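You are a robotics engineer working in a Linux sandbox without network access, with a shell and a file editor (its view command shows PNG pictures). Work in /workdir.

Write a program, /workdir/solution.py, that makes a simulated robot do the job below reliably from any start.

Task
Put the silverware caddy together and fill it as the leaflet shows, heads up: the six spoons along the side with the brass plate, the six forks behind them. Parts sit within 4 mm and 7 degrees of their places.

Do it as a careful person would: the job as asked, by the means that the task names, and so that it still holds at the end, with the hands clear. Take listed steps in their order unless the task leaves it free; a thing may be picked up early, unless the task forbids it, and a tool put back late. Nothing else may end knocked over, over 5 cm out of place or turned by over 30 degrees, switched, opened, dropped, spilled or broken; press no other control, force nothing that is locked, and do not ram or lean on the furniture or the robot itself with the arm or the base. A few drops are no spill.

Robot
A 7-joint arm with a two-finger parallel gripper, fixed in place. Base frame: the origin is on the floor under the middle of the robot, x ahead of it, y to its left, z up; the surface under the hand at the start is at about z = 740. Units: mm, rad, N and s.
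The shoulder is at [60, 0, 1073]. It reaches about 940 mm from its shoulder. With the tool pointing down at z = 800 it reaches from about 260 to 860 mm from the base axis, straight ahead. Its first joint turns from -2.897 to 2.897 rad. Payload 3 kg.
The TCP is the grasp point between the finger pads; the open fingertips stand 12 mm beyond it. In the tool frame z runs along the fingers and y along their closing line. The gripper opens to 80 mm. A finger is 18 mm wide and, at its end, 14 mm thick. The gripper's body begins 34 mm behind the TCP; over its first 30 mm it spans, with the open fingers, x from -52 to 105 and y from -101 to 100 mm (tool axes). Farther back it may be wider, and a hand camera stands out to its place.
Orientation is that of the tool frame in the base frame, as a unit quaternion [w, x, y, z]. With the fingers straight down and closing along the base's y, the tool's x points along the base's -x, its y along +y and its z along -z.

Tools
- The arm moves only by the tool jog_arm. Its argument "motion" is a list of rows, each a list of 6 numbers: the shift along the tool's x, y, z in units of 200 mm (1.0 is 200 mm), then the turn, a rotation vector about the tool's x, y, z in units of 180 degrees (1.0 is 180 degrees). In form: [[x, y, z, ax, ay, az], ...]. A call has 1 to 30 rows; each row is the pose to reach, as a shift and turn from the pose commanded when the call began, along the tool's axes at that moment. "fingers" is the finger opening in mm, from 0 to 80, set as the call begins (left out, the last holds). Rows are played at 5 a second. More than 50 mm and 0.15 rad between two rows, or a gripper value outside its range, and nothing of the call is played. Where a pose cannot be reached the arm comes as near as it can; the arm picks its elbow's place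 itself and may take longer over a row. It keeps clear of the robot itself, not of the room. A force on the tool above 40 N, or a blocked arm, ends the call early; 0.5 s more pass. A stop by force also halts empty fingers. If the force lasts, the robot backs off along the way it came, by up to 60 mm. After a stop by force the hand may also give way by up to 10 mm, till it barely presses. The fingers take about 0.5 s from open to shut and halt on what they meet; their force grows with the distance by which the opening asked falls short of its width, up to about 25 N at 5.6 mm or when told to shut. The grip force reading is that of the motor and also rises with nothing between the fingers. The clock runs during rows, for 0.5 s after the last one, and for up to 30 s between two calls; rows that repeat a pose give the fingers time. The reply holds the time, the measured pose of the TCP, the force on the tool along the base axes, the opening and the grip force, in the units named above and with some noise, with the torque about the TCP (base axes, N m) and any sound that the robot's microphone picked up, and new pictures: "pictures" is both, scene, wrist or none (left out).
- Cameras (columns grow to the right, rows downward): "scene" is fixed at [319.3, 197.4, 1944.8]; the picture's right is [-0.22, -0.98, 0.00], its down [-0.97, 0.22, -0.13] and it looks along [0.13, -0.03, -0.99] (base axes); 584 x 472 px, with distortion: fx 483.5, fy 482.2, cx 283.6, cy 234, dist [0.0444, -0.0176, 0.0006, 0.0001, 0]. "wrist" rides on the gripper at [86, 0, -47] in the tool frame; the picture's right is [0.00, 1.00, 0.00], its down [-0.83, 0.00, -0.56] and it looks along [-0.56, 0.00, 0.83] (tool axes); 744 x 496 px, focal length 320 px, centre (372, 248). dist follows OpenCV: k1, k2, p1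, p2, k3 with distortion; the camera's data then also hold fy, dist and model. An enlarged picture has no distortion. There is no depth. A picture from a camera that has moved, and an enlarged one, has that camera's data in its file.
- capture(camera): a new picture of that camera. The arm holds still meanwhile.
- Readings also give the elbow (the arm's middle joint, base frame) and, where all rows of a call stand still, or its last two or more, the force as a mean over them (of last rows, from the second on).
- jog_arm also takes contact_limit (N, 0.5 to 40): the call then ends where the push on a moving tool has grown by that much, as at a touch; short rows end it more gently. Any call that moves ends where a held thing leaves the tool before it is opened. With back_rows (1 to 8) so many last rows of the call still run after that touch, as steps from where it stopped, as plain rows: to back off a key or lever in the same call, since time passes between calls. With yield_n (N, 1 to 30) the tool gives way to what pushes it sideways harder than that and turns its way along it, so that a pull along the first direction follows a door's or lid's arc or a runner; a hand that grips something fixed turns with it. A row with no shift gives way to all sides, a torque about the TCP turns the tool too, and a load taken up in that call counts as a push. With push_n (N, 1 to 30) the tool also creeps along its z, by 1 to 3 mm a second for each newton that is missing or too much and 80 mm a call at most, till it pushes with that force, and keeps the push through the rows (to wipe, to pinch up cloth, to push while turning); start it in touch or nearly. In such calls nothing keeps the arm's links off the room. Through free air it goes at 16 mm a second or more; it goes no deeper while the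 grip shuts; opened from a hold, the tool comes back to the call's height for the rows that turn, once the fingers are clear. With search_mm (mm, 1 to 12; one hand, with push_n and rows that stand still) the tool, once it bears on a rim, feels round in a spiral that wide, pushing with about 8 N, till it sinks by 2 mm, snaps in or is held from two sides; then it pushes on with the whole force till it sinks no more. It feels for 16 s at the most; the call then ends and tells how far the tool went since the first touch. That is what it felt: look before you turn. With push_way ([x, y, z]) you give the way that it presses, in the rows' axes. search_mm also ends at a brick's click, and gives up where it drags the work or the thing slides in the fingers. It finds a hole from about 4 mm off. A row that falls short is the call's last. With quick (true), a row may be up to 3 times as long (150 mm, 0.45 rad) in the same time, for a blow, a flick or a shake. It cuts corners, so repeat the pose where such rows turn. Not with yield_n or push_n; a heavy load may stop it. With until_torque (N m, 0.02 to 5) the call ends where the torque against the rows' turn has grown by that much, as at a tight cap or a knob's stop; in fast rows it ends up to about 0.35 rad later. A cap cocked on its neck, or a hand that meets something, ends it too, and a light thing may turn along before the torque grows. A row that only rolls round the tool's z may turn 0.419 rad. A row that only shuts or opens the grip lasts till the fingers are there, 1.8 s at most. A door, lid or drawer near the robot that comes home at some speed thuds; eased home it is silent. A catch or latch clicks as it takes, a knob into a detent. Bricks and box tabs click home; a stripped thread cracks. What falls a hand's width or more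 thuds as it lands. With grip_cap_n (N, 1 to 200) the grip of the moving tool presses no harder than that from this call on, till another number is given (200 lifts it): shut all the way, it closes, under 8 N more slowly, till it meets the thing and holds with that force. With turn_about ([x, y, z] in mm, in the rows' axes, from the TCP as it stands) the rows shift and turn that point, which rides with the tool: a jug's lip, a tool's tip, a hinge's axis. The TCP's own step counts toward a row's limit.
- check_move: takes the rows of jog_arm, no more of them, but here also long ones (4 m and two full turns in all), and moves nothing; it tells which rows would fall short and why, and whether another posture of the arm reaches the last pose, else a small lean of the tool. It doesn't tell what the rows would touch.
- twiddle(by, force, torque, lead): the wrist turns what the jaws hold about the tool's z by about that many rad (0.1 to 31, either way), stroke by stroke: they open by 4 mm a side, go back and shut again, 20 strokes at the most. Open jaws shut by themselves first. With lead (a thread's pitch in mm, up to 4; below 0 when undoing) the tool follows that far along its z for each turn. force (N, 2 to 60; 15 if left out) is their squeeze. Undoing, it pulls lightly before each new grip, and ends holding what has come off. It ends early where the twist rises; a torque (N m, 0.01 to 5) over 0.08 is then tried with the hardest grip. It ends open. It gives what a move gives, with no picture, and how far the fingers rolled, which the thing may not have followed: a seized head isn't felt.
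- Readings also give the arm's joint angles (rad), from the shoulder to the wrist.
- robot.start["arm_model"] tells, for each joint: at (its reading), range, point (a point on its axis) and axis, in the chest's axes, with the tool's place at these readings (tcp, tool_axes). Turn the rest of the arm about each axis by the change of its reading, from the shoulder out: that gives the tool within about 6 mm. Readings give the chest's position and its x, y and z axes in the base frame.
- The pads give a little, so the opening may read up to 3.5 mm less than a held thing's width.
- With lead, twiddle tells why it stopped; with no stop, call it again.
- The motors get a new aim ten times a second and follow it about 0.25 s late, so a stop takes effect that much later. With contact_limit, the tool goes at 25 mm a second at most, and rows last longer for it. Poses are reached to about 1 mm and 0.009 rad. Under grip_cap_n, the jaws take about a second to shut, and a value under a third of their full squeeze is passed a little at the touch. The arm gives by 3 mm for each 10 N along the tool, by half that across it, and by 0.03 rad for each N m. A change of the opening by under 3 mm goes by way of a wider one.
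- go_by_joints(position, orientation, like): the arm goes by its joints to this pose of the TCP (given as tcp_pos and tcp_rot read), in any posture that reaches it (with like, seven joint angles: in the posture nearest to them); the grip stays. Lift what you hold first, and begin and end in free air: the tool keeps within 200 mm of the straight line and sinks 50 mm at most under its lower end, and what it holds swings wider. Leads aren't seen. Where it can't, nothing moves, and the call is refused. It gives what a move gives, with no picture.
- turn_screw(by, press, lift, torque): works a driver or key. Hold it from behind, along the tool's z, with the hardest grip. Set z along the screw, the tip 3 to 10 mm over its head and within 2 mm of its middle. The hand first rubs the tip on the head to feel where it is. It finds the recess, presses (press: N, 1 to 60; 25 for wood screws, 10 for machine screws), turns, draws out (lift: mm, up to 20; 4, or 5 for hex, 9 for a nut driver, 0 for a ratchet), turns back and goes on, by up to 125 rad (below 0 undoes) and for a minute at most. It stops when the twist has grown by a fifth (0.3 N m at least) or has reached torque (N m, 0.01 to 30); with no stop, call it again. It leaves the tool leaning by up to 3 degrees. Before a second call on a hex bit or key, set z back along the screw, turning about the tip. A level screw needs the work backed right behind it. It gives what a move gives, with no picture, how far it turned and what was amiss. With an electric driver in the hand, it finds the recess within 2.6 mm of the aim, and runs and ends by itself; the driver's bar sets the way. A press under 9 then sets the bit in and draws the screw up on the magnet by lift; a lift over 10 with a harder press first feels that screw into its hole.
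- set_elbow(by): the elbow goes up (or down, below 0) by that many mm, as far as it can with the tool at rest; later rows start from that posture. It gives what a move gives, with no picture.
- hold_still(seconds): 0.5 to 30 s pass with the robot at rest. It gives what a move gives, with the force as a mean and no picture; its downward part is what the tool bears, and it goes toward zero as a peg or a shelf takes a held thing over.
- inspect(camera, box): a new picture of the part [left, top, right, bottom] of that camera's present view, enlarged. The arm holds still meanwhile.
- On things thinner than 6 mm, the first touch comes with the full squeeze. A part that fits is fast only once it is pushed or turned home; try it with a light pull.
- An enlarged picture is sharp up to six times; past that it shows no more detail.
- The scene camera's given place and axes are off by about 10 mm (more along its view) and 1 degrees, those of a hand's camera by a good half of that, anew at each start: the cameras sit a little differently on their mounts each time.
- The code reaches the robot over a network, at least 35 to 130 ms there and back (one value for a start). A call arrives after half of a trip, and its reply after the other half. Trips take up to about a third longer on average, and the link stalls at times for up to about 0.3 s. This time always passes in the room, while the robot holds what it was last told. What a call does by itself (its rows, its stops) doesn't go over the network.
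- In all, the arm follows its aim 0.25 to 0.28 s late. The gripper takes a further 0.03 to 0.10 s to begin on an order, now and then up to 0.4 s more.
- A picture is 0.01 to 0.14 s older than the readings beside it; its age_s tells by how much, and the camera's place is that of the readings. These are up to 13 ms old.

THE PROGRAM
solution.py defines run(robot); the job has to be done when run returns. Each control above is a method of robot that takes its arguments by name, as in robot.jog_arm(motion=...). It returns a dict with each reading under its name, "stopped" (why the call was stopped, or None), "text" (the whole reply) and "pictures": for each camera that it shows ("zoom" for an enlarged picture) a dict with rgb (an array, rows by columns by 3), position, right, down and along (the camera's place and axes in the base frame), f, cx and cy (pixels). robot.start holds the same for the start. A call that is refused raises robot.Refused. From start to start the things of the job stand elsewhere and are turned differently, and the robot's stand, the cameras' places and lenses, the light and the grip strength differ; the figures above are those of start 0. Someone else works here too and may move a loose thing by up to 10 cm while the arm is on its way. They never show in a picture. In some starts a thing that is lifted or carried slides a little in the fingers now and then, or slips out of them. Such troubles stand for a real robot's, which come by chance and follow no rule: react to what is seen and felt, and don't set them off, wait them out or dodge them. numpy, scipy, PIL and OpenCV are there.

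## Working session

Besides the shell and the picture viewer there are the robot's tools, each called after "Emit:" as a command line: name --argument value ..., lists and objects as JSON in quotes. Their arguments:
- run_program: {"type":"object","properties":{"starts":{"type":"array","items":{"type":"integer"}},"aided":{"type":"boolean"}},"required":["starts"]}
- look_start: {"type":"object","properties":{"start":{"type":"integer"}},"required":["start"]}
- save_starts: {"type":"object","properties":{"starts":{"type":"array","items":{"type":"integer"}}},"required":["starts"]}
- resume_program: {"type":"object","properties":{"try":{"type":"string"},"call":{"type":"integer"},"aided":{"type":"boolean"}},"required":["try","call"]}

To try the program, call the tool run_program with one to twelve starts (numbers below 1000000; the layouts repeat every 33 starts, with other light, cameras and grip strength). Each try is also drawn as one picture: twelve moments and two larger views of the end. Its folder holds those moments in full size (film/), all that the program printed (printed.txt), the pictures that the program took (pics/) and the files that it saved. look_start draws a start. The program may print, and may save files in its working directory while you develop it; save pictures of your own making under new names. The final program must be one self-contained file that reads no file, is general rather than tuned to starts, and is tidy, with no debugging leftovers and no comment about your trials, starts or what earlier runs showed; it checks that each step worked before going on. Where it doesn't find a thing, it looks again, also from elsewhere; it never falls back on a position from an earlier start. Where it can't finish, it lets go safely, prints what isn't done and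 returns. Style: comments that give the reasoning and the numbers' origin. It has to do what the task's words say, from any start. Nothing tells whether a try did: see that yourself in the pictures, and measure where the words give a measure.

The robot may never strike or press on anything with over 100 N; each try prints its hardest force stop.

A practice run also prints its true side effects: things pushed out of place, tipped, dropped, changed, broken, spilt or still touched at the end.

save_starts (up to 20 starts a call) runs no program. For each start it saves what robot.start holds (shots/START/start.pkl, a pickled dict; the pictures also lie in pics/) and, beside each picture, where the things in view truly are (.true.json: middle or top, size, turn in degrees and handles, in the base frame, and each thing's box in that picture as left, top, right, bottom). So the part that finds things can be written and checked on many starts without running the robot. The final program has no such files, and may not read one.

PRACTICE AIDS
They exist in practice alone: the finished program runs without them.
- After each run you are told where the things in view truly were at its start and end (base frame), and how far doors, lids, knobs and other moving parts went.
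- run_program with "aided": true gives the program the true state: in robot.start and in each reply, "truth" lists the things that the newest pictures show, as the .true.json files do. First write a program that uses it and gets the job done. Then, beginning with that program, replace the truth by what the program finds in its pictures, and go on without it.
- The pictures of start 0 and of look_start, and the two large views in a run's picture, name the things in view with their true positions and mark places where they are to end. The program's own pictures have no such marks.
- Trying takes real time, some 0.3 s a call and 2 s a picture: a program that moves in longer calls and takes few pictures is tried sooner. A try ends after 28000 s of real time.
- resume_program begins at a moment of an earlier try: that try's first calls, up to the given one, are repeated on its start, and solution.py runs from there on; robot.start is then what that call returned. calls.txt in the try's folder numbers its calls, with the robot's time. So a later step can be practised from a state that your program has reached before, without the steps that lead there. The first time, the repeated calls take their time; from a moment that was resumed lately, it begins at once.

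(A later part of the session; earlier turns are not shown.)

```bash
cd /workdir; cat src/c_arm.py src/d_job.py
```

```text
# ---------------------------------------------------------------- the arm

def tool_pose(point, yaw, lean=0.0):
    """The fingers down at the point, the camera looking toward the yaw.

    With a lean the fingertips point that way too, by so many degrees.
    """
    return shift(*point) @ turn(z=yaw) @ turn(y=180 - lean)


def yaw_of(pose):
    return heading(pose[:3, 1]) - 90


def is_level(pose):
    """Whether the fingers point more sideways than down."""
    return pose[2, 2] > -0.6


def raised(pose, height):
    return shift(z=height) @ pose


def askew(pose, angle):
    """The pose turned on the spot about the vertical."""
    return placed_at(turn(z=angle) @ pose, pose[:3, 3])


def between(start, goal, stride):
    """Poses along the straight way to the goal, within a row's 50 mm and 0.15 rad."""
    way, spin = goal[:3, 3] - start[:3, 3], rotation_vector(inverse(start) @ goal)
    count = int(max(norm(way) / stride, norm(spin) / min(8.0, stride))) + 1
    return [shift(*way * part) @ start @ turn(*spin * part) for part in np.arange(1, count + 1) / count]


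class Arm:
    """Moves the tool to poses in the base frame.

    Rows count from the pose last commanded, which the robot does not report,
    so it is kept here as the aim.
    """

    # From the robot's arm model: the wrist's centre lies 207 mm behind the TCP
    # and 88 mm off the tool's axis, and at most 719 mm from the shoulder.
    WRIST_BEHIND, WRIST_ASIDE, STRETCH = 207.0, 88.0, 719.0
    # The hand's turn from the line out from the shoulder. The last joint allows
    # -119 to 209 degrees, and the elbow swings aside for some 20 more.
    SWIVEL = (-112.0, 230.0)

    def __init__(self, robot):
        self.robot = robot
        self.reading = robot.start
        self.aim = self.pose
        self.shoulder = np.add(robot.start["chest position"], robot.start["arm_model"]["point"][1])

    @property
    def pose(self):
        w, x, y, z = self.reading["tcp_rot"]
        pose = shift(*self.reading["tcp_pos"])
        pose[:3, :3] = Rotation.from_quat([x, y, z, w]).as_matrix()
        return pose

    @property
    def opening(self):
        return self.reading["width"]

    def bearing(self, point):
        return heading(point - self.shoulder)

    def radius(self, point):
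        return norm((point - self.shoulder)[:2])

    def around(self, bearing, radius, height):
        return np.append((self.shoulder + radius * direction(bearing))[:2], height)

    def swivel(self, pose):
        """The hand's turn from the line out from the shoulder, cut where the last joint cannot go."""
        middle = 0 if is_level(pose) else np.mean(self.SWIVEL)
        return wrap(yaw_of(pose) - self.bearing(pose[:3, 3]) - middle) + middle

    def offline(self, pose):
        """How far to the side the axis of a level hand passes the shoulder."""
        return abs(carry(inverse(pose), self.shoulder)[1])

    def slack(self, pose):
        """How much farther than this pose the arm could stretch."""
        x, y, z = carry(inverse(pose), self.shoulder)
        return self.STRETCH - np.hypot(z + self.WRIST_BEHIND, np.hypot(x, y) - self.WRIST_ASIDE)

    def reaches(self, pose, slack=10.0):
        if is_level(pose):
            # Joint 5 ends 16 degrees short of a half turn, so no posture
            # serves if the hand's axis passes within 110 mm of the shoulder.
            return self.slack(pose) > slack and self.offline(pose) > 200
        # Leaning outward by over 22 degrees, the wrist comes straight unless the arm is stretched out.
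        straight = pose[:3, 2] @ direction(self.bearing(pose[:3, 3])) > np.sin(np.radians(22)) and self.slack(pose) > 50
        return (self.slack(pose) > slack and self.radius(pose[:3, 3]) > 240 and not straight
                and self.SWIVEL[0] < self.swivel(pose) < self.SWIVEL[1])

    def sweep(self, start, goal, stride=45.0):
        """Poses round the shoulder to the goal, the hand turning the way its last joint allows."""
        if is_level(start) != is_level(goal):
            # The wrist only comes level while the fingers point across the arm.
            across = np.clip(self.swivel(start if is_level(start) else goal), -90, 90)
            point = (start[:3, 3] + goal[:3, 3]) / 2
            halfway = tool_pose(point, self.bearing(point) + across, -45)
            return self.arc(start, halfway, stride) + self.arc(halfway, goal, stride)
        return self.arc(start, goal, stride)

    def arc(self, start, goal, stride):
        def polar(pose):
            point = pose[:3, 3]
            return np.array([self.bearing(point), self.radius(point), point[2], self.swivel(pose)])

        first, change = polar(start), polar(goal) - polar(start)
        change[0] = wrap(change[0])
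        tilts = [turn(z=-yaw_of(pose)) @ placed_at(pose, np.zeros(3)) for pose in (start, goal)]
        tilting = rotation_vector(inverse(tilts[0]) @ tilts[1])
        length = norm([np.radians(change[0]) * max(first[1], first[1] + change[1]), *change[1:3]])
        count = int(max(length / stride, (abs(change[0] + change[3]) + norm(tilting)) / 8)) + 1
        poses = []
        for part in np.arange(1, count + 1) / count:
            bearing, radius, height, swivel = first + change * part
            poses.append(shift(*self.around(bearing, radius, height)) @ turn(z=bearing + swivel)
                         @ tilts[0] @ turn(*tilting * part))
        return poses

    def play(self, poses, picture=False, **options):
        """Go through the poses; gives why the robot stopped early, or None."""
        for first in range(0, len(poses), 30):
            chunk = poses[first:first + 30]
            steps = [inverse(self.aim) @ pose for pose in chunk]
            rows = [[*map(float, step[:3, 3] / 200), *map(float, rotation_vector(step) / 180)] for step in steps]
            if picture and first + 30 >= len(poses):
                options["pictures"] = "wrist"
            self.reading = self.robot.jog_arm(motion=rows, **options)
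            if self.reading["stopped"]:
                self.aim = self.pose
                return self.reading["stopped"]
            self.aim = chunk[-1]
        return None

    def follow(self, poses, **options):
        """Go through the poses, where nothing should be in the way."""
        stopped = self.play(poses, **options)
        if stopped:
            raise Trouble(f"the move was {stopped.split(';')[0]}")
        miss = inverse(self.aim) @ self.pose
        # The arm lags a fast move by up to 3 mm; much more means that it could not follow.
        if norm(miss[:3, 3]) > 15 or norm(rotation_vector(miss)) > 4:
            self.aim = self.pose
            raise Trouble("the arm fell short of its aim")
        # A stop leaves the aim known only roughly, and the miss tells by how
        # much. But each move also lands some 0.5 mm off at random, so only
        # half of the miss is believed at a time.
        self.aim = self.aim @ twist(np.append(miss[:3, 3], rotation_vector(miss)) / 2)

    def raise_elbow(self):
        """Bring the elbow back up if it has swung aside; rows leave it wherever it has got to."""
        wrist = carry(self.aim, [0, 0, -self.WRIST_BEHIND])
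        if abs((self.reading["elbow"] - self.shoulder) @ direction(self.bearing(wrist) + 90)) > 70:
            self.reading = self.robot.set_elbow(by=200.0)

    def untwist(self, goal):
        """Go by the joints to a pose high in free air, in the posture of the start turned toward it."""
        like = [np.radians(self.bearing(goal[:3, 3])), *self.robot.start["joint angles"][1:]]
        x, y, z, w = Rotation.from_matrix(goal[:3, :3]).as_quat().tolist()
        self.reading = self.robot.go_by_joints(position=goal[:3, 3].tolist(), orientation=[w, x, y, z],
                                               like=[float(angle) for angle in like])
        self.aim = self.pose

    def move(self, goal, stride=40.0, **options):
        self.follow(between(self.aim, goal, stride), **options)

    def touch(self, goal, force=3.0, stride=2.0):
        """Creep toward the goal; gives whether something was met on the way.

        A stop takes effect 0.25 s late and the arm yields 0.3 mm to the
        newton, so 2 mm a row adds some 8 N to the force asked for.
        """
        stopped = self.play(between(self.aim, goal, stride), contact_limit=force)
        if stopped and "left the tool" in stopped:
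            raise Trouble("the part slipped out of the fingers")
        return bool(stopped)

    def feel_for_hole(self):
        """Let the robot press the held part on a rim and feel round until it sinks."""
        self.play([self.aim] * 5, push_n=8.0, search_mm=4.0, push_way=[float(part) for part in -self.aim[2, :3]])
        self.aim = self.pose

    def settle(self, goal, tolerance=0.5, point=(0, 0, 0)):
        """Go to the goal over again until a point that rides on the tool is where the goal has it."""
        for _ in range(5):
            self.move(goal, stride=8.0)
            miss = carry(goal, point) - carry(self.pose, point)
            if norm(miss[:2]) < tolerance and abs(miss[2]) < 2 * tolerance:
                break

    def fingers(self, opening):
        """Open or shut the fingers and wait for them; gives the opening then read."""
        self.follow([self.aim] * 3, fingers=float(opening))
        return self.opening


# ---------------------------------------------------------------- knowing where things are

FIRST_TABLE_HEIGHT = 740.0      # as the robot's data give it; felt exactly later


class Bench:
    """The arm, its camera, and what is known of the things on the table."""

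    def __init__(self, robot):
        self.arm = Arm(robot)
        self.mount = NOMINAL_MOUNT
        self.table = FIRST_TABLE_HEIGHT
        self.base = None
        self.loose = []         # things lying about
        self.holders = []
        self.vacated = []       # poses of a lying piece on table that has been cleared
        self.staged = None      # a piece that stands in the caddy on its way to its place
        self.fitted = []        # the places of the caddy that have their part
        self.held = None        # the part in the hand, with its pose in the tool frame

    # ------------------------------------------------------------ things

    def caddy(self):
        """The base and what has been put on it."""
        if self.base is None:
            return []
        seats = [(place[0], seat_of(place)) for place in self.fitted] + [self.staged] * bool(self.staged)
        return [self.base] + [Thing(kind, self.base.pose @ seat) for kind, seat in seats]

    def things(self):
        return self.caddy() + self.loose + self.holders

    def load(self):
        """The held part in the base frame, as a list of one or none."""
        return [Thing(self.held.kind, self.arm.pose @ self.held.pose)] if self.held else []

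    def obstacles(self, but=None):
        return np.vstack([np.zeros((0, 3))] + [thing.points for thing in self.things() if thing is not but])

    # ------------------------------------------------------------ travelling

    def travel(self, goal, opening=None, **options):
        """Go up, across and down to the goal, no higher than it takes to pass 20 mm clear of everything."""
        arm = self.arm
        boxes = hand_boxes(arm.opening if opening is None else opening)
        if self.held:
            lumps = [carry(self.held.pose, solid.corners) for solid in self.held.shape.solids]
            boxes = np.concatenate([boxes, [(lump.min(0), lump.max(0)) for lump in lumps]])
        points = self.obstacles()
        start = arm.aim
        for height in np.arange(0, 300, 15) + max(start[2, 3], goal[2, 3]):
            first, last = (self.within_reach(raised(pose, height - pose[2, 3])) for pose in (start, goal))
            if min(gap(boxes, pose, points) for pose in [first] + arm.sweep(first, last, 20.0)) > 20:
                break
        else:
            raise Trouble("there is no clear way for the hand")
        # The arm cuts corners unless a row is repeated there.
        poses = between(start, first, 40) + [first] if height > start[2, 3] + 1 else []
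        poses += [self.within_reach(pose) for pose in arm.sweep(first, last, 38.0)]
        if norm(last[:3, 3] - goal[:3, 3]) > 1:
            poses += [last] + between(last, goal, 40)
        if opening is not None:
            options["fingers"] = float(opening)
        arm.follow(poses + [goal] * 2, **options)

    def rest(self):
        """Draw the hand back and put the arm in its plain posture.

        Going by the joints it may sink 50 mm and tilt, so it starts 200 mm over the tallest piece.
        """
        arm = self.arm
        bearing = arm.bearing(self.base.middle if self.base else arm.aim[:3, 3])
        home = tool_pose(arm.around(bearing, 400, self.table + 410), bearing)
        try:
            self.travel(home)
        except Trouble:
            # A twisted arm may fall short, which does no harm once it is up.
            if arm.pose[2, 3] < home[2, 3] - 40:
                raise
        arm.untwist(home)

    def within_reach(self, pose):
        """The pose, drawn toward the shoulder as far as the arm's length demands."""
        inward = shift(*-2 * direction(self.arm.bearing(pose[:3, 3])))
        while self.arm.slack(pose) < 9 and self.arm.radius(pose[:3, 3]) > 300:
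            pose = inward @ pose
        return pose

    # ------------------------------------------------------------ looking

    def last_view(self):
        """The picture that came with the last move."""
        return View(self.arm.reading["pictures"]["wrist"], self.arm.pose, self.arm.opening, self.mount, self.table)

    def look(self):
        self.arm.follow([self.arm.aim], picture=True)
        return self.last_view()

    def look_at(self, point, height=240.0, yaw=None, slant=14.0, lean=-8.0):
        """A picture of the point from that height over it, the line of sight so far off the vertical.

        The fingers hide what lies more than 49 degrees off the tool's axis
        and the picture ends at -4, so slant less lean should be near 22.
        """
        yaw = self.arm.bearing(point) if yaw is None else yaw
        eye = point + height * (UP - np.tan(np.radians(slant)) * direction(yaw))
        pose = self.within_reach(tool_pose(eye, yaw, lean) @ shift(*-self.mount[:3, 3]))
        close = 260 - self.arm.radius(pose[:3, 3])
        pose = shift(*max(close, 0) * direction(self.arm.bearing(point))) @ pose
        pose = raised(pose, self.headroom(pose))
        self.travel(self.within_reach(pose), opening=None if self.held else 80, picture=True)
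        return self.last_view()

    def headroom(self, pose):
        """How far the open hand has to be raised from this pose to be well clear."""
        boxes, points = hand_boxes(80), self.obstacles()
        return next((rise for rise in range(0, 200, 10) if gap(boxes, raised(pose, rise), points) > 25), 200)

    def take_in(self, view):
        """Bring the loose things up to date from a picture; gives those that it shows whole."""
        caddy = self.caddy()
        ends = find_ends(view, caddy) if self.missing("end") else []
        tall = caddy + ends
        rails = find_long_part(view, "rail", tall) if self.missing("rail") else []
        found = [thing for thing in ends + rails + find_cutlery(view, tall)
                 if not any(thing.overlaps(part) for part in caddy[1:])]
        kept = []
        for old in self.loose:
            twins = [new for new in found if new.overlaps(old)]
            others = [thing for thing in tall if not thing.overlaps(old)]
            in_sight = view.distance(old, others) < np.inf
            gone = in_sight and agreement([view], old, others)[0] < 0.4
            # A measure from nearer stands for as long as it matches the picture.
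            if not gone and all(new.distance > 1.3 * old.distance for new in twins):
                found = [new for new in found if new not in twins]
                kept.append(old)
        self.loose = kept + found
        return [thing for thing in found if thing.distance < np.inf]

    def missing(self, kind):
        """How many parts of a kind the caddy still lacks."""
        return sum(place[0] == kind and place not in self.fitted for place in PLACES)

    def find_again(self, thing):
        """Measure a loose thing afresh; it may have been moved by up to 10 cm."""
        def alike(other):
            return other.kind == thing.kind or {other.kind, thing.kind} == set(CUTLERY)

        for farther in (0, 0, 100, 0):
            point, yaw = thing.middle, self.arm.bearing(thing.middle)
            thing.distance = np.inf
            if thing.kind == "end" and thing.pose[2, 2] > 0.5:
                # A standing end is seen best from its flat side.
                yaw += wrap(heading(thing.pose[:3, 1]) - yaw, 180)
                view = self.look_at(point, 200.0 + farther, yaw, 36, 12)
            else:
                view = self.look_at(point, (340.0 if thing.kind == "rail" else 230.0) + farther, yaw, 20, -3)
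            whole = self.take_in(view)
            near = [other for other in self.loose if alike(other) and norm(other.middle - point) < 130]
            if near:
                thing = min(near, key=lambda other: norm(other.middle - point))
                if thing in whole and norm(thing.middle - point) < 40:
                    return thing
        self.loose = [other for other in self.loose if other is not thing]
        raise Trouble(f"the {thing.kind} is not where it was")

    def search(self, kind):
        """The loose things of a kind; if none is known, the table round the base is looked over until one is."""
        def known():
            return [thing for thing in self.loose if thing.kind == kind]

        bearing, radius = self.arm.bearing(self.base.middle), self.arm.radius(self.base.middle)
        spots = [self.arm.around(bearing + turned, radius + farther, self.table) for turned, farther in
                 ((0, -140), (30, -40), (-30, -40), (48, 60), (-48, 60), (15, 80), (-15, 80), (35, -200), (-35, -200))]
        while spots and not known():
            self.take_in(self.look_at(spots.pop(0), 340.0))
        if not known() and kind in CUTLERY:
            for piece in [thing for thing in self.loose if thing.kind in CUTLERY]:
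                self.take_in(self.look_at(piece.middle, 200.0))
        if not known():
            raise Trouble(f"no loose {kind} is to be seen")
        return known()

    def take_stock(self, holes):
        """See which of these holes have a piece in them, from one side after another until all are known."""
        unseen = list(holes)
        for turned in (0, 35, -35, 70, -70):
            if not unseen:
                break
            point = np.mean([carry(self.base.pose @ seat_of(hole), [0, 0, HANDLE_LENGTH]) for hole in unseen], 0)
            view = self.look_at(point, 210.0, self.arm.bearing(point) + turned, 36, 10)
            for hole in list(unseen):
                filled = shows_handle(view, self.base.pose @ seat_of(hole), self.caddy())
                print("stock", hole, turned, filled)  #DBG
                if filled is not None:
                    unseen.remove(hole)
                if filled is False and hole in self.fitted:
                    self.fitted.remove(hole)
                if filled and hole not in self.fitted:
                    self.staged = hole[0], seat_of(hole)

    # ------------------------------------------------------------ the base and the camera

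    def find_base(self):
        """Sweep the camera round from where the hand starts until the whole base is in a picture."""
        start = self.arm.bearing(self.arm.pose[:3, 3])
        for radius in (600, 480, 720):
            for turned in (0, 30, -30, 60, -60):
                view = self.look_at(self.arm.around(start + turned, radius, self.table), 390.0, slant=16)
                for base in find_long_part(view, "base", doubt=12):
                    if view.shows(base.points).mean() > 0.9 and agreement([view], base)[0] > 0.8:
                        point = np.append(base.pose[:2, 3], self.table + BASE_HEIGHT)
                        return Thing("base", shift(*point) @ turn(z=heading(base.pose[:3, 0])))
        raise Trouble("the base is not to be seen")

    def calibrate(self):
        """Find the base, its brass side, the table's height and the camera's true place on the hand."""
        self.base = self.find_base()
        point = self.base.pose[:3, 3]
        yaw = self.arm.bearing(point) + wrap(heading(self.base.pose[:3, 1]) - self.arm.bearing(point), 180)
        # Turning, leaning and shifting the hand aside between the pictures
        # sets an error of the camera's place apart from one of the base's.
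        left, right = np.clip([yaw + 75, yaw - 75], *self.arm.bearing(point) + np.array([-100, 100]))
        sights = [(-130, 270, left, 22, 0), (0, 260, yaw, 10, -14), (130, 270, right, 22, 0),
                  (-110, 250, yaw, 20, -4), (90, 230, yaw, 40, 12)]
        views = [self.look_at(point + aside * direction(way + 90), height, way, slant, lean)
                 for aside, height, way, slant, lean in sights]
        bases = find_long_part(views[1], "base", doubt=18)
        if not bases:
            raise Trouble("the base is not where it was")
        point = np.append(bases[0].pose[:2, 3], point[2])
        base = Thing("base", shift(*point) @ turn(z=heading(bases[0].pose[:3, 0])))
        views[1].mount = inverse(views[1].tool) @ base.pose @ inverse(bases[0].pose) @ views[1].camera
        for view in views:
            view.mount = views[1].mount
        share, _ = fit(views, base, (20, 20, 0, 0, 0, 3), reaches=(14, 10, 8, 6, 4, 3, 2, 2),
                       mount_freedom=(10, 10, 10, 1, 1, 1))
        least = min(agreement([view], base)[0] for view in views)
        print("calib", round(share, 2), round(least, 2), base.pose[:3, 3], heading(base.pose[:3, 0]))  #DBG
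        if share < 0.75 or least < 0.55:
            raise Trouble("the pictures of the base do not agree")
        self.base, self.mount = base, views[0].mount
        self.turn_to_brass(views[-1])
        self.feel_table()

    def check_base(self):
        """Follow the base if it has been moved."""
        def measure(pose):
            base = Thing("base", pose)
            parts = [Thing(part.kind, pose @ inverse(self.base.pose) @ part.pose) for part in self.caddy()[1:]]
            return fit([view], base, others=parts, reaches=(6, 4, 3, 2))[0], base

        view = self.look_at(self.base.middle, 320.0, None, 18, -4)
        share, base = measure(self.base.pose)
        print("base", share, base.middle - self.base.middle)  #DBG
        if share < 0.6:
            for found in find_long_part(view, "base"):
                # Of its two ways round, the nearer one keeps the brass on its side.
                share, base = measure(found.pose @ turn(z=180 * (found.pose[:3, 0] @ self.base.pose[:3, 0] < 0)))
        # One picture is good to about 1 mm, the five of the calibration to less.
        if share >= 0.6 and norm(base.points - self.base.points).max() > 2:
            self.base = base

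    def turn_to_brass(self, view):
        """Turn the base's frame so that the brass plate is on its side of -y."""
        def brass(view):
            facing = self.base.pose @ turn(z=180 * (carry(inverse(self.base.pose), view.camera[:3, 3])[1] > 0))
            yellow = [np.median(np.log(view.colours(view.project(carry(facing, [
                (side * x, -62, z) for x in stretch for side in (-1, 1) for z in (-16, -13, -10)]))) + BLACK_LEVEL) @ WOOD)
                for stretch in (range(4, 44, 4), range(64, 104, 4))]
            print("brass", yellow)  #DBG
            # The plate is 100 mm long; the slate beside it gives the colour to compare with.
            return facing if yellow[0] - yellow[1] > 0.25 else None

        point, yaw = self.base.pose[:3, 3], yaw_of(view.tool)
        pose = brass(view)
        for turned in (180, 0, 180):
            if pose is None:
                swivel = np.clip(wrap(yaw + turned - self.arm.bearing(point) - 45) + 45, -95, 185)
                pose = brass(self.look_at(point, 190.0, self.arm.bearing(point) + swivel, 38, 0))
        if pose is None:
            raise Trouble("the brass plate is not to be seen")
        self.base.pose = pose

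    def feel_table(self):
        """Touch the middle of the base; pictures alone give heights only to a few mm."""
        above = tool_pose(self.base.pose[:3, 3] + (FINGERTIP + 7) * UP, self.arm.bearing(self.base.middle))
        self.travel(raised(above, 20), opening=3)
        self.arm.move(above)
        if not self.arm.touch(raised(above, -14), stride=1.0):
            raise Trouble("the base was not felt where it was seen")
        error = self.arm.pose[2, 3] - FINGERTIP - self.base.pose[2, 3]
        print("table", error)  #DBG
        self.arm.move(raised(above, 30))
        self.table += error
        self.base.pose = raised(self.base.pose, error)
        self.mount = shift(z=-error) @ self.mount
```

```bash
cd /workdir; cat src/e_hands.py; cat dev/wrap.py dev/main.py dev/sub.py
```

```text
# ---------------------------------------------------------------- handling

EMPTY = 1.2     # fingers that read less hold nothing; the thinnest grip, on a fork's head, reads 3


def low_grip(x, yaw, lean=0.0):
    """The tool's pose for a part lying along x on a table at z = 0.

    With their lowest corner 2.5 mm over the table, the fingers still have half their pads on the part.
    """
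    angle = np.radians(lean)
    return tool_pose([x, 0, 2.5 + FINGERTIP * np.cos(angle) + 9 * abs(np.sin(angle))], yaw, lean)


class Hands(Bench):
    """Taking, carrying and letting go, the same for every kind of part."""

    def __init__(self, robot):
        super().__init__(robot)
        self.taken = None       # the held part as it was before it was lifted

    def room(self, poses, opening, but=None, slack=10.0):
        """The hand's least distance from other things at these poses; -inf if one is out of reach."""
        if not all(self.arm.reaches(pose, slack) for pose in poses):
            return -np.inf
        boxes, points = hand_boxes(opening), self.obstacles(but)
        return min(gap(boxes, pose, points) for pose in poses)

    def grasp(self, thing, grip, opening, width, skew=0.0):
        """Take a thing of that width; the grip is the tool's pose in the thing's frame once the fingers are shut."""
        arm = self.arm
        goal = askew(thing.pose @ grip, skew)
        over = thing.points[:, 2].max() + FINGERTIP + 6 - goal[2, 3]
        self.travel(raised(goal, over + 20), opening, picture=thing in self.loose)
        if thing in self.loose and not self.still_there(thing):
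            # A fresh measure tells whether it was moved or only hard to make out.
            again = self.find_again(thing)
            if norm(again.middle - thing.middle) > 2.5 or angle_between(again.pose[:3, 0], thing.pose[:3, 0]) % 177 > 3:
                raise Trouble(f"the {thing.kind} has been moved")
            thing = again
            self.travel(raised(goal, over + 20), opening)
        arm.settle(raised(goal, over), 0.7)
        if arm.touch(goal, stride=3.0):
            if arm.pose[2, 3] > goal[2, 3] + 2:
                raise Trouble(f"the fingers met something on their way round the {thing.kind}")
            # Fingertips that bear on the table jam as they shut.
            arm.move(raised(arm.pose, 1.5))
        read = arm.fingers(0)
        print("grasp", thing.kind, read, carry(inverse(arm.pose), goal[:3, 3]))  #DBG
        # The pads give, so the opening reads up to 3.5 mm too little.
        if not width - 4.5 < read < width + 2.5:
            raise Trouble(f"the fingers shut to {read:.0f} mm, not on a {thing.kind}")
        # The pads centre the thing and turn it square to them.
        x, _, z = carry(inverse(arm.pose), goal[:3, 3])
        self.held, self.taken = Thing(thing.kind, shift(x, 0, z) @ inverse(grip)), thing
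        self.loose = [other for other in self.loose if other is not thing]

    def still_there(self, thing):
        """Whether the picture just taken shows the thing where it was measured."""
        seen = Thing(thing.kind, thing.pose)
        share, count = fit([self.last_view()], seen, (1.5, 1.5, 0, 0, 0, 0.5), others=self.caddy(),
                           reaches=(6, 4, 3, 2), close=thing.kind in CUTLERY)
        print("last look", thing.kind, share, count, seen.middle - thing.middle)  #DBG
        return share > (0.6 if thing.kind in CUTLERY else 0.75) and norm(seen.middle - thing.middle) < 3

    def release(self, back=30.0, wider=8.0):
        """Open the fingers a little and draw them back."""
        self.held = None
        self.arm.fingers(min(self.arm.opening + wider, 80))
        self.arm.move(self.within_reach(self.arm.aim @ shift(z=-back)), stride=15.0)

    def set_down(self, pose):
        """Carry the held part to this pose on the table and leave it there."""
        self.travel(raised(pose @ inverse(self.held.pose), 30))
        return self.let_down(pose)

    def let_down(self, pose):
        """Lower the held part to this pose and let go."""
        self.arm.touch(raised(pose @ inverse(self.held.pose), -0.5), stride=3.0)
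        self.loose.append(Thing(self.held.kind, pose))
        self.release()
        return self.loose[-1]

    def measure_held(self):
        """Correct, from the picture just taken, where the held part sits in the hand.

        Between the pads it can slide, and swing about their closing line.
        Their give and a head's curve allow a little of the rest.
        """
        view, kind, caddy = self.last_view(), self.held.kind, self.caddy()
        before = view.tool @ self.held.pose

        def attempt(slide, swing, reaches):
            thing = Thing(kind, shift(z=-slide) @ view.tool @ turn(y=swing) @ self.held.pose)
            fit([view], thing, (2, 0.6, 4, 2, 4, 0.5), view.tool, caddy, reaches, close=True)
            # Edges that run along the pads match whatever the slide, so the others get half the say.
            _, rate, offsets, found = measure_edges(view, thing, caddy, 2.5, close=True)
            hits, telling = found & (abs(offsets) < 1.5), 1 - (rate @ view.tool[:3, 1] / norm(rate)) ** 2
            share = (hits.mean() + hits @ telling / telling.sum()) / 2 if len(hits) > 20 else 0.0
            return share - norm(thing.middle - carry(before, thing.shape.middle)) / 200, thing

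        tries = [attempt(0, 0, reaches) for reaches in ((4, 3, 2), (12, 8, 5, 3, 2))]
        # A part in its expected place scores 0.65 to 0.95; below that the search is widened.
        for enough, slides, swings in ((0.7, range(4, 21, 4), [0]),
                                       (0.6, range(0, 31, 6), [-30, -21, -12, -5, 5, 12, 21, 30])):
            if max(share for share, _ in tries) < enough:
                tries += [attempt(slide, swing, (8, 5, 3, 2)) for slide in slides for swing in swings]
        share, thing = max(tries, key=lambda pair: pair[0])
        change = inverse(view.tool) @ thing.pose @ inverse(self.held.pose)
        print("held", kind, len(tries), share, change[:3, 3], rotation_vector(change), carry(change, self.held.pose[:3, 3]) - self.held.pose[:3, 3])  #DBG
        if share < 0.5:
            return
        if kind not in CUTLERY:
            # Flat pads on flat faces leave no other freedom, and the grip
            # itself is better known than this measure's 3 mm or 2 degrees.
            motion = np.append(change[:3, 3], rotation_vector(change)) * [1, 0, 1, 0, 1, 0]
            change = twist(motion * (abs(motion) > [2.5, 0, 2.5, 0, 1.5, 0]).any())
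        self.held.pose = change @ self.held.pose

    def insert(self, seat, depth, short=lambda: -5.0, aside=(0, 0, 0)):
        """Carry the held part over its seat on the base and lower it by the depth of its joint, less so many mm.

        It is measured on the way, so far aside that no hole's rim is taken for its outline.
        """
        def seated():
            return self.base.pose @ seat @ inverse(self.held.pose)

        for _ in range(3):
            self.travel(shift(*aside) @ raised(seated(), depth + 22), picture=True)
            self.measure_held()
            self.arm.move(raised(seated(), depth + 18), stride=20.0)
            if self.press_home(seated(), depth, short()):
                return
            self.arm.move(raised(self.arm.aim, seated()[2, 3] + depth + 22 - self.arm.aim[2, 3]), stride=10.0)
        raise Trouble(f"the {self.held.kind} does not go into its seat")

    def press_home(self, goal, depth, short):
        """Lower the tool to the goal, feeling for the way in if the part lands on a rim; gives whether it got there."""
        def home():
            return arm.pose[2, 3] - goal[2, 3] < (max(short + 2.5, 7) if short > 0 else 2.5)

        arm = self.arm
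        # A tenon has only 0.5 mm of play, and feeling round for it tends to
        # twist the end in the fingers; so it is first tried 1 mm to each side.
        nudges = [(0, 0), (1, 0), (-1, 0), (0, 1), (0, -1)] if self.held.kind == "end" else [(0, 0)]
        for x, y in nudges:
            aim = shift(*self.base.pose[:3, :3] @ [x, y, 0]) @ goal
            arm.settle(raised(aim, depth + 4), 0.6, self.held.pose[:3, 3])
            # 7 N slides a part down a chamfer and does not yet drag the base.
            arm.touch(raised(aim, short), 7.0, 2.0 if depth < 20 else 3.0)
            print("stop", self.held.kind, short, arm.pose[:3, 3] - goal[:3, 3], arm.reading["torque"])  #DBG
            if home():
                break
        else:
            arm.feel_for_hole()
            print("search", arm.pose[:3, 3] - goal[:3, 3])  #DBG
        if arm.opening < EMPTY:
            raise Trouble(f"the {self.held.kind} slipped out of the fingers")
        return home()


# ======== dev wrapper ========
import pickle, builtins, os, traceback, time as _time
np.set_printoptions(precision=2, suppress=True, linewidth=200)
_out = open('out.txt', 'w'); _state = {'n': 0, 't': 0}
def print(*a, **k):
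    builtins.print('[%d %.0fs]' % (_state['n'], _state['t']), *[round(float(x), 2) if isinstance(x, (float, np.floating)) else x for x in a], file=_out, flush=True)
class Proxy:
    def __init__(s, robot): s._r = robot; s.start = robot.start; s.Refused = robot.Refused; s.log = open('calls.log', 'w'); s.truth = None
    def __getattr__(s, name):
        f = getattr(s._r, name)
        def call(**kw):
            job = _state.get('job'); spy = job is not None and _state.get('spy') and job.held and name == 'jog_arm' and 'fingers' not in kw and len(kw['motion']) > 2
            if spy: kw['pictures'] = 'wrist'
            r = f(**kw); _state['n'] += 1; _state['t'] = r.get('time', _state['t'])
            if 'truth' in r: s.truth = r['truth']
            builtins.print(_state['n'], name, len(kw.get('motion', [])), {k: v for k, v in kw.items() if k != 'motion'}, '->', r.get('time'), r.get('tcp_pos'), r.get('tcp_rot'), 'F', r.get('mean force', r.get('contact_force')), 'T', r.get('torque'), 'w', r.get('width'), r.get('grip_force'), (r.get('stopped') or '')[:70], {k: v for k, v in r.items() if k not in _KNOWN} or '', file=s.log, flush=True)
            if spy and 'truth' in r:
                w, x, y, z = r['tcp_rot']; T = shift(*r['tcp_pos']); T[:3, :3] = Rotation.from_quat([x, y, z, w]).as_matrix(); t = Thing(job.held.kind, T @ job.held.pose)
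                L = sorted(truth_near(s, t.kind, t.middle, 300), key=lambda e: norm(e[1] - t.middle))
                if L: print('   spy', t.kind, 'off', (T[:3, :3].T @ (L[0][1] - t.middle)).round(0), 'tilt', L[0][3], round(angle_between(t.pose[:3, 2], UP)), 'yaw', L[0][2], round(heading(t.pose[:3, 0])), 'w', r['width'])
            return r
        return call
_KNOWN={'stopped','text','time','tcp_pos','tcp_rot','contact_force','mean force','torque','width','grip_force','joint angles','elbow',"joints allow a turn about the tool's z of",'chest position','chest axes','pictures','truth'}
_view = Bench.last_view
def _logged_view(self):
    v = _view(self); picture = self.arm.reading['pictures']['wrist']
    os.makedirs('views', exist_ok=True)
    pickle.dump(dict(picture={k: picture[k] for k in ('f', 'cx', 'cy')}, png=cv2.imencode('.png', np.asarray(picture['rgb'])[..., ::-1])[1], tool=v.tool, opening=self.arm.opening, mount=self.mount, table=self.table, ncaddy=len(self.caddy()),
                     things=[(t.kind, t.pose) for t in self.things()], load=[(t.kind, t.pose) for t in self.load()], truth=self.arm.robot.truth), open('views/%04d.pkl' % _state['n'], 'wb'))
    return v
Bench.last_view = _logged_view
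def _pack(x):
    if isinstance(x, Thing): return ('THING', dict(x.__dict__))
    if isinstance(x, list): return [_pack(y) for y in x]
    return x
def _unpack(x):
    if isinstance(x, tuple) and x and isinstance(x[0], str) and x[0] == 'THING':
        t = Thing.__new__(Thing); t.__dict__.update(x[1]); return t
    if isinstance(x, list): return [_unpack(y) for y in x]
    return x
def checkpoint(job):
    os.makedirs('state', exist_ok=True)
    d = {k: _pack(v) for k, v in job.__dict__.items() if k != 'arm'}
    pickle.dump((d, job.arm.aim, job.arm.shoulder, _state['n'], job.arm.robot.start['pictures']['wrist']), open('state/%04d.pkl' % _state['n'], 'wb')); print('checkpoint')
def restore(cls, robot, path):
    d, aim, shoulder, n, pic = pickle.load(open(path, 'rb'))
    robot.start = dict(robot.start); robot.start.setdefault('arm_model', {'point': [0, [60, 0, 0]]}); robot.start['pictures'] = {'wrist': pic}
    job = cls(robot); job.__dict__.update({k: _unpack(v) for k, v in d.items()}); job.arm.aim = aim; job.arm.shoulder = shoulder; _state['n'] = n
    return job
def truth_near(robot, name, point, radius=120):
    t = robot.truth or []; t = t['things'] if isinstance(t, dict) else t
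    return [(x['name'].split()[-1], x['centre'], x['yaw'], x['tilt']) for x in t if name in x['name'] and norm(np.array(x['centre']) - point) < radius]
def _trouble(self):
    try:
        self.arm.play([self.arm.aim], picture=True); self.last_view()
        k = self.held.kind if self.held else self.to_do()[0][0]
        print('   truth', truth_near(self.arm.robot, k, self.arm.pose[:3, 3], 250), 'tcp', self.arm.pose[:3, 3])
    except Exception: print(traceback.format_exc())
def _fitted(self):
    t = self.caddy()[-1]
    print('FITTED', self.fitted[-1], truth_near(self.arm.robot, t.kind, t.middle, 25), t.middle, heading(self.base.pose[:3, 0]), 'real %.0f cpu %.0f' % (_time.time() - _t0, _time.process_time()))
Job.debug_trouble = _trouble; Job.debug_fitted = _fitted
_run = run; _Job = Job
def run(robot):
    global _t0, Job; _t0 = _time.time()
    robot = Proxy(robot); b = _Job(robot); _state.update(job=b, spy='truth' in robot.start); Job = lambda r: b
    try:
        _run(robot)
        builtins.print('left:', b.to_do(), 't', _state['t'])
    except Exception: print(traceback.format_exc()); builtins.print('EXC')
def sub(p,a,b):
    p='/workdir/src/'+p if '/' not in p else p
    s=open(p).read(); assert s.count(a)==1,(p,a,s.count(a)); open(p,'w').write(s.replace(a,b))
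def between(p,a,z,b):
    "replace from the start of a up to the start of z"
    p='/workdir/src/'+p if '/' not in p else p
    s=open(p).read(); assert s.count(a)==1,(p,a,s.count(a)); i=s.index(a); j=s.index(z,i+1) if z else len(s); open(p,'w').write(s[:i]+b+s[j:])
```

```bash
cd /workdir; cat src/f_job.py
```

```text
# ---------------------------------------------------------------- the job

SOCKET_TO_RAIL = SOCKET_DEPTH + SHOULDER_HEIGHT + RAIL_THICKNESS

# A head is taken by its flat faces this far from the handle's end, which keeps
# the gripper's body 5 mm over the tips of the others. There the faces lean
# toward the hollow side by so many degrees, and are so far apart.
HEAD_HEIGHT = {"fork": 167.0, "spoon": 165.0}
HEAD_SLOPE = {"fork": 11.3, "spoon": 3.1}
HEAD_THICKNESS = {"fork": 3.2, "spoon": 7.5}


def head_grips(kind):
    """The tool's two poses on the head of a standing piece, in the piece's frame."""
    return [shift(0, 0.5, HEAD_HEIGHT[kind]) @ turn(x=HEAD_SLOPE[kind]) @ tool_pose([0, 0, 0], yaw) for yaw in (0, 180)]


def handle_grip(along, yaw=180, lean=0.0):
    """The tool's pose on the handle of a lying piece, in the piece's frame; at 180 the camera is over the head."""
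    return inverse(LYING) @ low_grip(along, yaw, lean)


class Job(Hands):
    """The steps of the leaflet."""

    def __init__(self, robot):
        super().__init__(robot)
        self.hole = None        # the place where each piece of cutlery is first stood up
        self.mishaps = Trouble, robot.Refused

    def fetch(self, place, awkward=lambda thing: False):
        """Choose a loose part for the place, the handiest and nearest, and measure it afresh."""
        kind, point = place[0], carry(self.base.pose, seat_of(place)[:3, 3])
        for _ in HOLES_X:
            things = self.search(kind)
            thing = self.find_again(min(things, key=lambda thing: (awkward(thing), norm(thing.middle - point))))
            # From afar a fork may have passed for a spoon.
            if thing.kind == kind:
                return thing
        raise Trouble(f"what looked like a {kind} is none")

    def choose(self, thing, place, grips, opening, penalty=lambda grip: 0.0):
        """The grip, and the way round in its seat, that leave the hand the most room at both ends of the trip."""
        def merit(option):
            grip, seat = option
            poses = [thing.pose @ grip, self.base.pose @ seat @ grip]
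            room = self.room(poses + [raised(pose, 50) for pose in poses], opening, thing)
            # More than 5 mm of room is no better; then the hand should turn little.
            return min(room, 5) - penalty(grip) - sum(abs(self.arm.swivel(pose) - 20) for pose in poses) / 500

        best = max(itertools.product(grips, [seat_of(place) @ turn(z=way) for way in (0, 180)]), key=merit)
        print("choose", merit(best), best[0][:3, 3], self.arm.swivel(thing.pose @ best[0]), self.arm.swivel(self.base.pose @ best[1] @ best[0]))  #DBG
        if merit(best) < -3:
            raise Trouble(f"there is no room for the hand at the {thing.kind}")
        return best

    def fit_end(self, place):
        end = self.fetch(place)
        # 90 mm up the tree, its tip stays 5 mm short of the gripper's body.
        grip, seat = self.choose(end, place, [tool_pose([0, 0, 90], yaw) for yaw in (0, 180)], 40)
        self.grasp(end, grip, 40, 12)
        if not any(holder.overlaps(Thing("holder", end.pose)) for holder in self.holders):
            self.holders.append(Thing("holder", end.pose))
        self.arm.move(raised(self.arm.aim, TENON + 12), stride=6.0, picture=True)
        self.measure_held()
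        # Held by its tip alone, it would swing at every touch.
        if carry(self.held.pose, [0, 0, 90])[2] > 10:
            self.let_down(end.pose)
            raise Trouble("the end slid down between the fingers")
        self.insert(seat, TENON)
        self.release(50)
        self.confirm(place)

    def fit_rail(self, place):
        rail = self.fetch(place)
        # Off the middle the hand keeps clear of the ends, but the rail's weight then twists at the grip.
        grips = [low_grip(x, yaw) for x in range(-99, 100, 11) for yaw in (0, 180)]
        grip, seat = self.choose(rail, place, grips, 42, lambda grip: abs(grip[0, 3]) / 50)
        self.grasp(rail, grip, 42, 30)
        self.vacated.append(rail)
        self.arm.move(raised(self.arm.aim, 30), stride=10.0)
        self.insert(seat, PEG_TOP - SHOULDER_HEIGHT)
        self.release(50)
        self.confirm(place)

    def confirm(self, place):
        """See that a part is in its place."""
        thing = Thing(place[0], self.base.pose @ seat_of(place))
        view = self.look_at(thing.middle, 260.0, None, 28, 0)
        before = thing.pose  #DBG
        share, count = fit([view], thing, (1, 1, 0, 0, 0, 0.3), others=self.caddy(), reaches=(3, 2))
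        print("confirm", place, share, count, (thing.pose - before)[:3, 3])  #DBG
        if share < 0.5:
            raise Trouble(f"the {thing.kind} is not to be seen in its place")
        self.fitted.append(place)

    # ------------------------------------------------------------ cutlery

    def staging(self, kind, hole, grip):
        """How well a level hand can stand a piece in this hole, and the piece's pose on the base for that.

        The hand comes from the piece's hollow side, so turning the piece in
        its hole chooses the hand's direction.
        """
        def merit(seat):
            goal = self.base.pose @ seat @ grip
            room = self.room([raised(goal, height) for height in (10, 50, SOCKET_TO_RAIL + 15)], 24)
            return min(room, 8) + min(self.arm.offline(goal), 350) / 50

        seat = max((seat_of((kind, *hole[1:])) @ turn(z=angle) for angle in range(0, 360, 8)), key=merit)
        return merit(seat), seat

    def choose_hole(self):
        """The corner hole that suits a level hand best; of equals, the nearest."""
        def merit(hole):
            radius = self.arm.radius(carry(self.base.pose, seat_of(hole)[:3, 3]))
            return self.staging(hole[0], hole, handle_grip(90))[0] - radius / 100

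        return max((hole for hole in HOLES if abs(hole[1]) == max(HOLES_X)), key=merit)

    def lifting_grip(self, piece, but=None):
        """The grip with which a lying piece can be stood up, or None if it lies out of reach for that.

        The fingers have to stay above the rail, so they go on the top of the
        handle; and the camera has to end up on top, so it is over the head.
        """
        for along, lean in ((90, 10), (90, 0), (85, 0)):
            pose = piece.pose @ handle_grip(along, lean=lean)
            if self.room([pose, raised(pose, 40)], 24, but or piece) > 1:
                return handle_grip(along, lean=lean)
        return None

    def spots(self, piece):
        """Where on cleared table the piece could lie and be taken up properly; the least change first."""
        spots = []
        for old in self.vacated:
            along = heading(old.pose[:3, 0 if old.kind == "rail" else 2])
            for way in (along, along + 180):
                end = np.append(old.middle[:2], self.table + HANDLE_RADIUS) - 95 * direction(way)
                spots.append(Thing(piece.kind, lying_pose(end, way)))
        outline, points = np.array([[piece.shape.low, piece.shape.high]]), self.obstacles(piece)
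        spots = [spot for spot in spots
                 if gap(outline, spot.pose, points) > 10 and self.lifting_grip(spot, piece) is not None]
        return sorted(spots, key=lambda spot: norm(spot.middle - piece.middle)
                      + angle_between(spot.pose[:3, 2], piece.pose[:3, 2]))

    def bring_near(self, piece):
        """Lay a piece down on a place that has been cleared, where the hand can take it up properly.

        The hand reaches farther when it leans outward and takes the handle
        near its end. If the piece lies across that way, the hand comes askew,
        and the fingers turn the piece as they shut. Toward the camera it can
        lean by 20 degrees before that nears the table, away from it by 40.
        """
        def merit(option):
            along, yaw, lean, skew = option
            pose = askew(piece.pose @ handle_grip(along, yaw, lean), skew)
            room = self.room([pose, raised(pose, 40)], 24 + 0.65 * abs(skew), piece, slack=3.0)
            ease = 2 * min(room, 2.5) + min(self.arm.slack(pose), 12) / 4
            return -np.inf if room < 0 else ease + along / 60 - abs(lean) / 30 - abs(skew) / 25

        options = itertools.product((80, 50, 20, 10), (0, 180), (0, 10, 20, -15, -30, -40), (0, -20, 20, -40, 40))
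        ranked = sorted(((merit(option), option) for option in options), reverse=True)
        for (worth, (along, yaw, lean, skew)), spot in itertools.product(ranked, self.spots(piece)):
            grip = handle_grip(along, yaw, lean)
            if worth > -np.inf and self.room([spot.pose @ grip, raised(spot.pose @ grip, 40)], 24, piece) > 2:
                print("bring near", piece.middle, "to", spot.middle, along, yaw, lean, skew)  #DBG
                self.grasp(piece, grip, 24 + 0.65 * abs(skew), 2 * HANDLE_RADIUS, skew)
                self.arm.move(raised(self.arm.aim, 25), stride=10.0)
                return self.find_again(self.set_down(spot.pose))
        raise Trouble(f"the {piece.kind} cannot be brought within reach")

    def stand_up(self, place):
        """Take a lying piece by its handle and stand it in the hole that serves for this."""
        kind = place[0]
        # Rows let the third joint drift, and past 60 degrees the arm begins to turn over.
        if abs(np.degrees(self.arm.reading["joint angles"][2])) > 35:
            self.rest()
        piece = self.fetch(place, lambda thing: self.lifting_grip(thing) is None)
        if self.lifting_grip(piece) is None:
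            piece = self.bring_near(piece)
        grip = self.lifting_grip(piece)
        if grip is None:
            raise Trouble(f"there is no room for the hand at the {kind}")
        merit, seat = self.staging(kind, self.hole, grip)
        print("stand", kind, piece.middle, grip[:3, 3], merit, heading(seat[:3, 0]))  #DBG
        self.arm.raise_elbow()
        self.grasp(piece, grip, 24, 2 * HANDLE_RADIUS)
        self.vacated.append(piece)
        self.arm.move(raised(self.arm.aim, 25), stride=10.0)
        # The fingers stop 5 mm over the rail, with the handle's end well inside its socket.
        self.insert(seat, SOCKET_TO_RAIL, lambda: max(93 - carry(inverse(self.held.pose), [0, 0, 6])[2], 1),
                    -70 * (self.base.pose @ seat)[:3, 1])
        self.staged = kind, seat
        self.release(40)

    def examine_staged(self):
        """See the kind and the turn of the piece that was stood up; one that has fallen may have lain face down."""
        piece = self.caddy()[-1]
        point = carry(piece.pose, [0, 0, 130])
        views = [self.look_at(point, 150.0, self.arm.bearing(point) + turned, 38, 12) for turned in (-40, 40)]
        if {shows_handle(view, piece.pose, self.caddy()) for view in views} - {None} == {False}:
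            self.staged = None
            raise Trouble(f"the {piece.kind} does not stand in its hole")
        kind, angle = identify(views, piece, self.caddy()[:-1])
        self.staged = kind, self.staged[1] @ turn(z=angle)
        return self.caddy()[-1]

    def move_over(self):
        """Take the piece that was stood up by its head, and set it in its place facing the brass."""
        arm, piece = self.arm, self.examine_staged()
        place = next((place for place in self.to_do() if place[0] == piece.kind), None)
        if place is None:
            raise Trouble(f"there is no place left for a {piece.kind}")
        seat = seat_of(place)

        def merit(grip):
            poses = [piece.pose @ grip, self.base.pose @ seat @ grip]
            return min(min(arm.swivel(pose) - arm.SWIVEL[0], arm.SWIVEL[1] - arm.swivel(pose)) for pose in poses)

        grip = max(head_grips(piece.kind), key=merit)
        self.grasp(piece, grip, 34, HEAD_THICKNESS[piece.kind] + 2)
        print("pinch", merit(grip), arm.reading["contact_force"], arm.reading["torque"], np.degrees(arm.reading["joint angles"]).round())  #DBG
        self.staged = None
        arm.move(raised(arm.aim, SOCKET_TO_RAIL + 22), stride=8.0)
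        self.lower_into(seat)
        self.fitted.append(place)
        self.release(45, 14)
        self.take_stock([place])
        if place not in self.fitted:
            raise Trouble(f"the {piece.kind} is not to be seen in its place")

    def lower_into(self, seat):
        """Lower a piece that hangs by its head, measuring it midway between two holes on the row's empty side."""
        self.insert(seat, SOCKET_TO_RAIL, lambda: 1.0, 22 * np.sign(self.hole[1]) * self.base.pose[:3, 0])

    # ------------------------------------------------------------ the whole

    def to_do(self):
        """The places that lack their part, in the order in which they get it.

        Each row is filled toward the hole where pieces are stood up, so that
        the hand finds that corner free; the hole itself has to come last.
        """
        places = [place for place in PLACES if place not in self.fitted]
        if self.hole and all(place[0] in CUTLERY for place in places):
            places.sort(key=lambda place: (place == self.hole, place[0] != "fork", -abs(place[1] - self.hole[1])))
        return places

    def step(self):
        """Do the next thing that the state of the caddy calls for."""
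        place = self.to_do()[0]
        if self.base is None:
            self.calibrate()
        elif place[0] == "end":
            self.fit_end(place)
        elif place[0] == "rail":
            self.fit_rail(place)
        elif self.hole is None:
            self.hole = self.choose_hole()
        elif self.staged:
            self.move_over()
        else:
            self.stand_up(place)

    def empty_hand(self):
        """Put whatever is still held back where it was taken from, and draw the hand back."""
        arm = self.arm
        arm.play([arm.aim] * 2)
        if not self.held or arm.opening < EMPTY:
            self.release(40)
        elif self.held.kind in CUTLERY and self.taken.pose[2, 2] > 0.9:
            seat = inverse(self.base.pose) @ self.taken.pose
            self.lower_into(seat)
            self.staged = self.held.kind, seat
            self.release(45, 14)
        else:
            arm.move(self.within_reach(raised(arm.aim, 25)), stride=8.0)
            self.set_down(self.taken.pose)

    def recover(self):
        """After any trouble, get back to an empty hand and a true idea of the caddy."""
        self.empty_hand()
        self.rest()
        if self.base:
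            self.check_base()
        # A piece that slips may fall into a hole.
        if self.hole and not self.staged:
            self.take_stock([hole for hole in HOLES if hole not in self.fitted])

    def work(self):
        """Take step after step; a step that fails is tried afresh, till eight in a row have failed."""
        failures, troubled = 0, False
        while self.to_do() and failures < 8:
            done = len(self.fitted)
            try:
                if troubled:
                    self.recover()
                troubled = False
                self.step()
            except self.mishaps as trouble:
                print(f"Trouble: {trouble}.")
                self.debug_trouble()  #DBG
                failures, troubled = failures + 1, True
            if len(self.fitted) > done:
                failures = 0
                self.debug_fitted()  #DBG

    def leave(self):
        """Let go of anything still held, take a last look at the caddy and draw the hand back."""
        try:
            if self.held:
                self.empty_hand()
            if self.hole:
                self.take_stock(HOLES)
            self.rest()
        except self.mishaps as trouble:
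            print(f"Trouble: {trouble}.")
            # A part that cannot be put back is lowered till it bears, so that it does not fall.
            if self.held:
                self.arm.play(between(self.arm.aim, raised(self.arm.aim, self.table - self.arm.aim[2, 3]), 4.0),
                              contact_limit=3.0)
            self.arm.play([self.arm.aim] * 3, fingers=float(min(self.arm.opening + 12, 80)))
            self.arm.play(between(self.arm.aim, self.within_reach(self.arm.aim @ shift(z=-80)), 15.0))


def run(robot):
    job = Job(robot)
    job.work()
    job.leave()
    for kind, x, y in job.to_do():
        print(f"Not done: the {kind} at x = {x:.0f}, y = {y:.0f} on the base.")
    if not job.to_do():
        print("The caddy is built and filled.")
```

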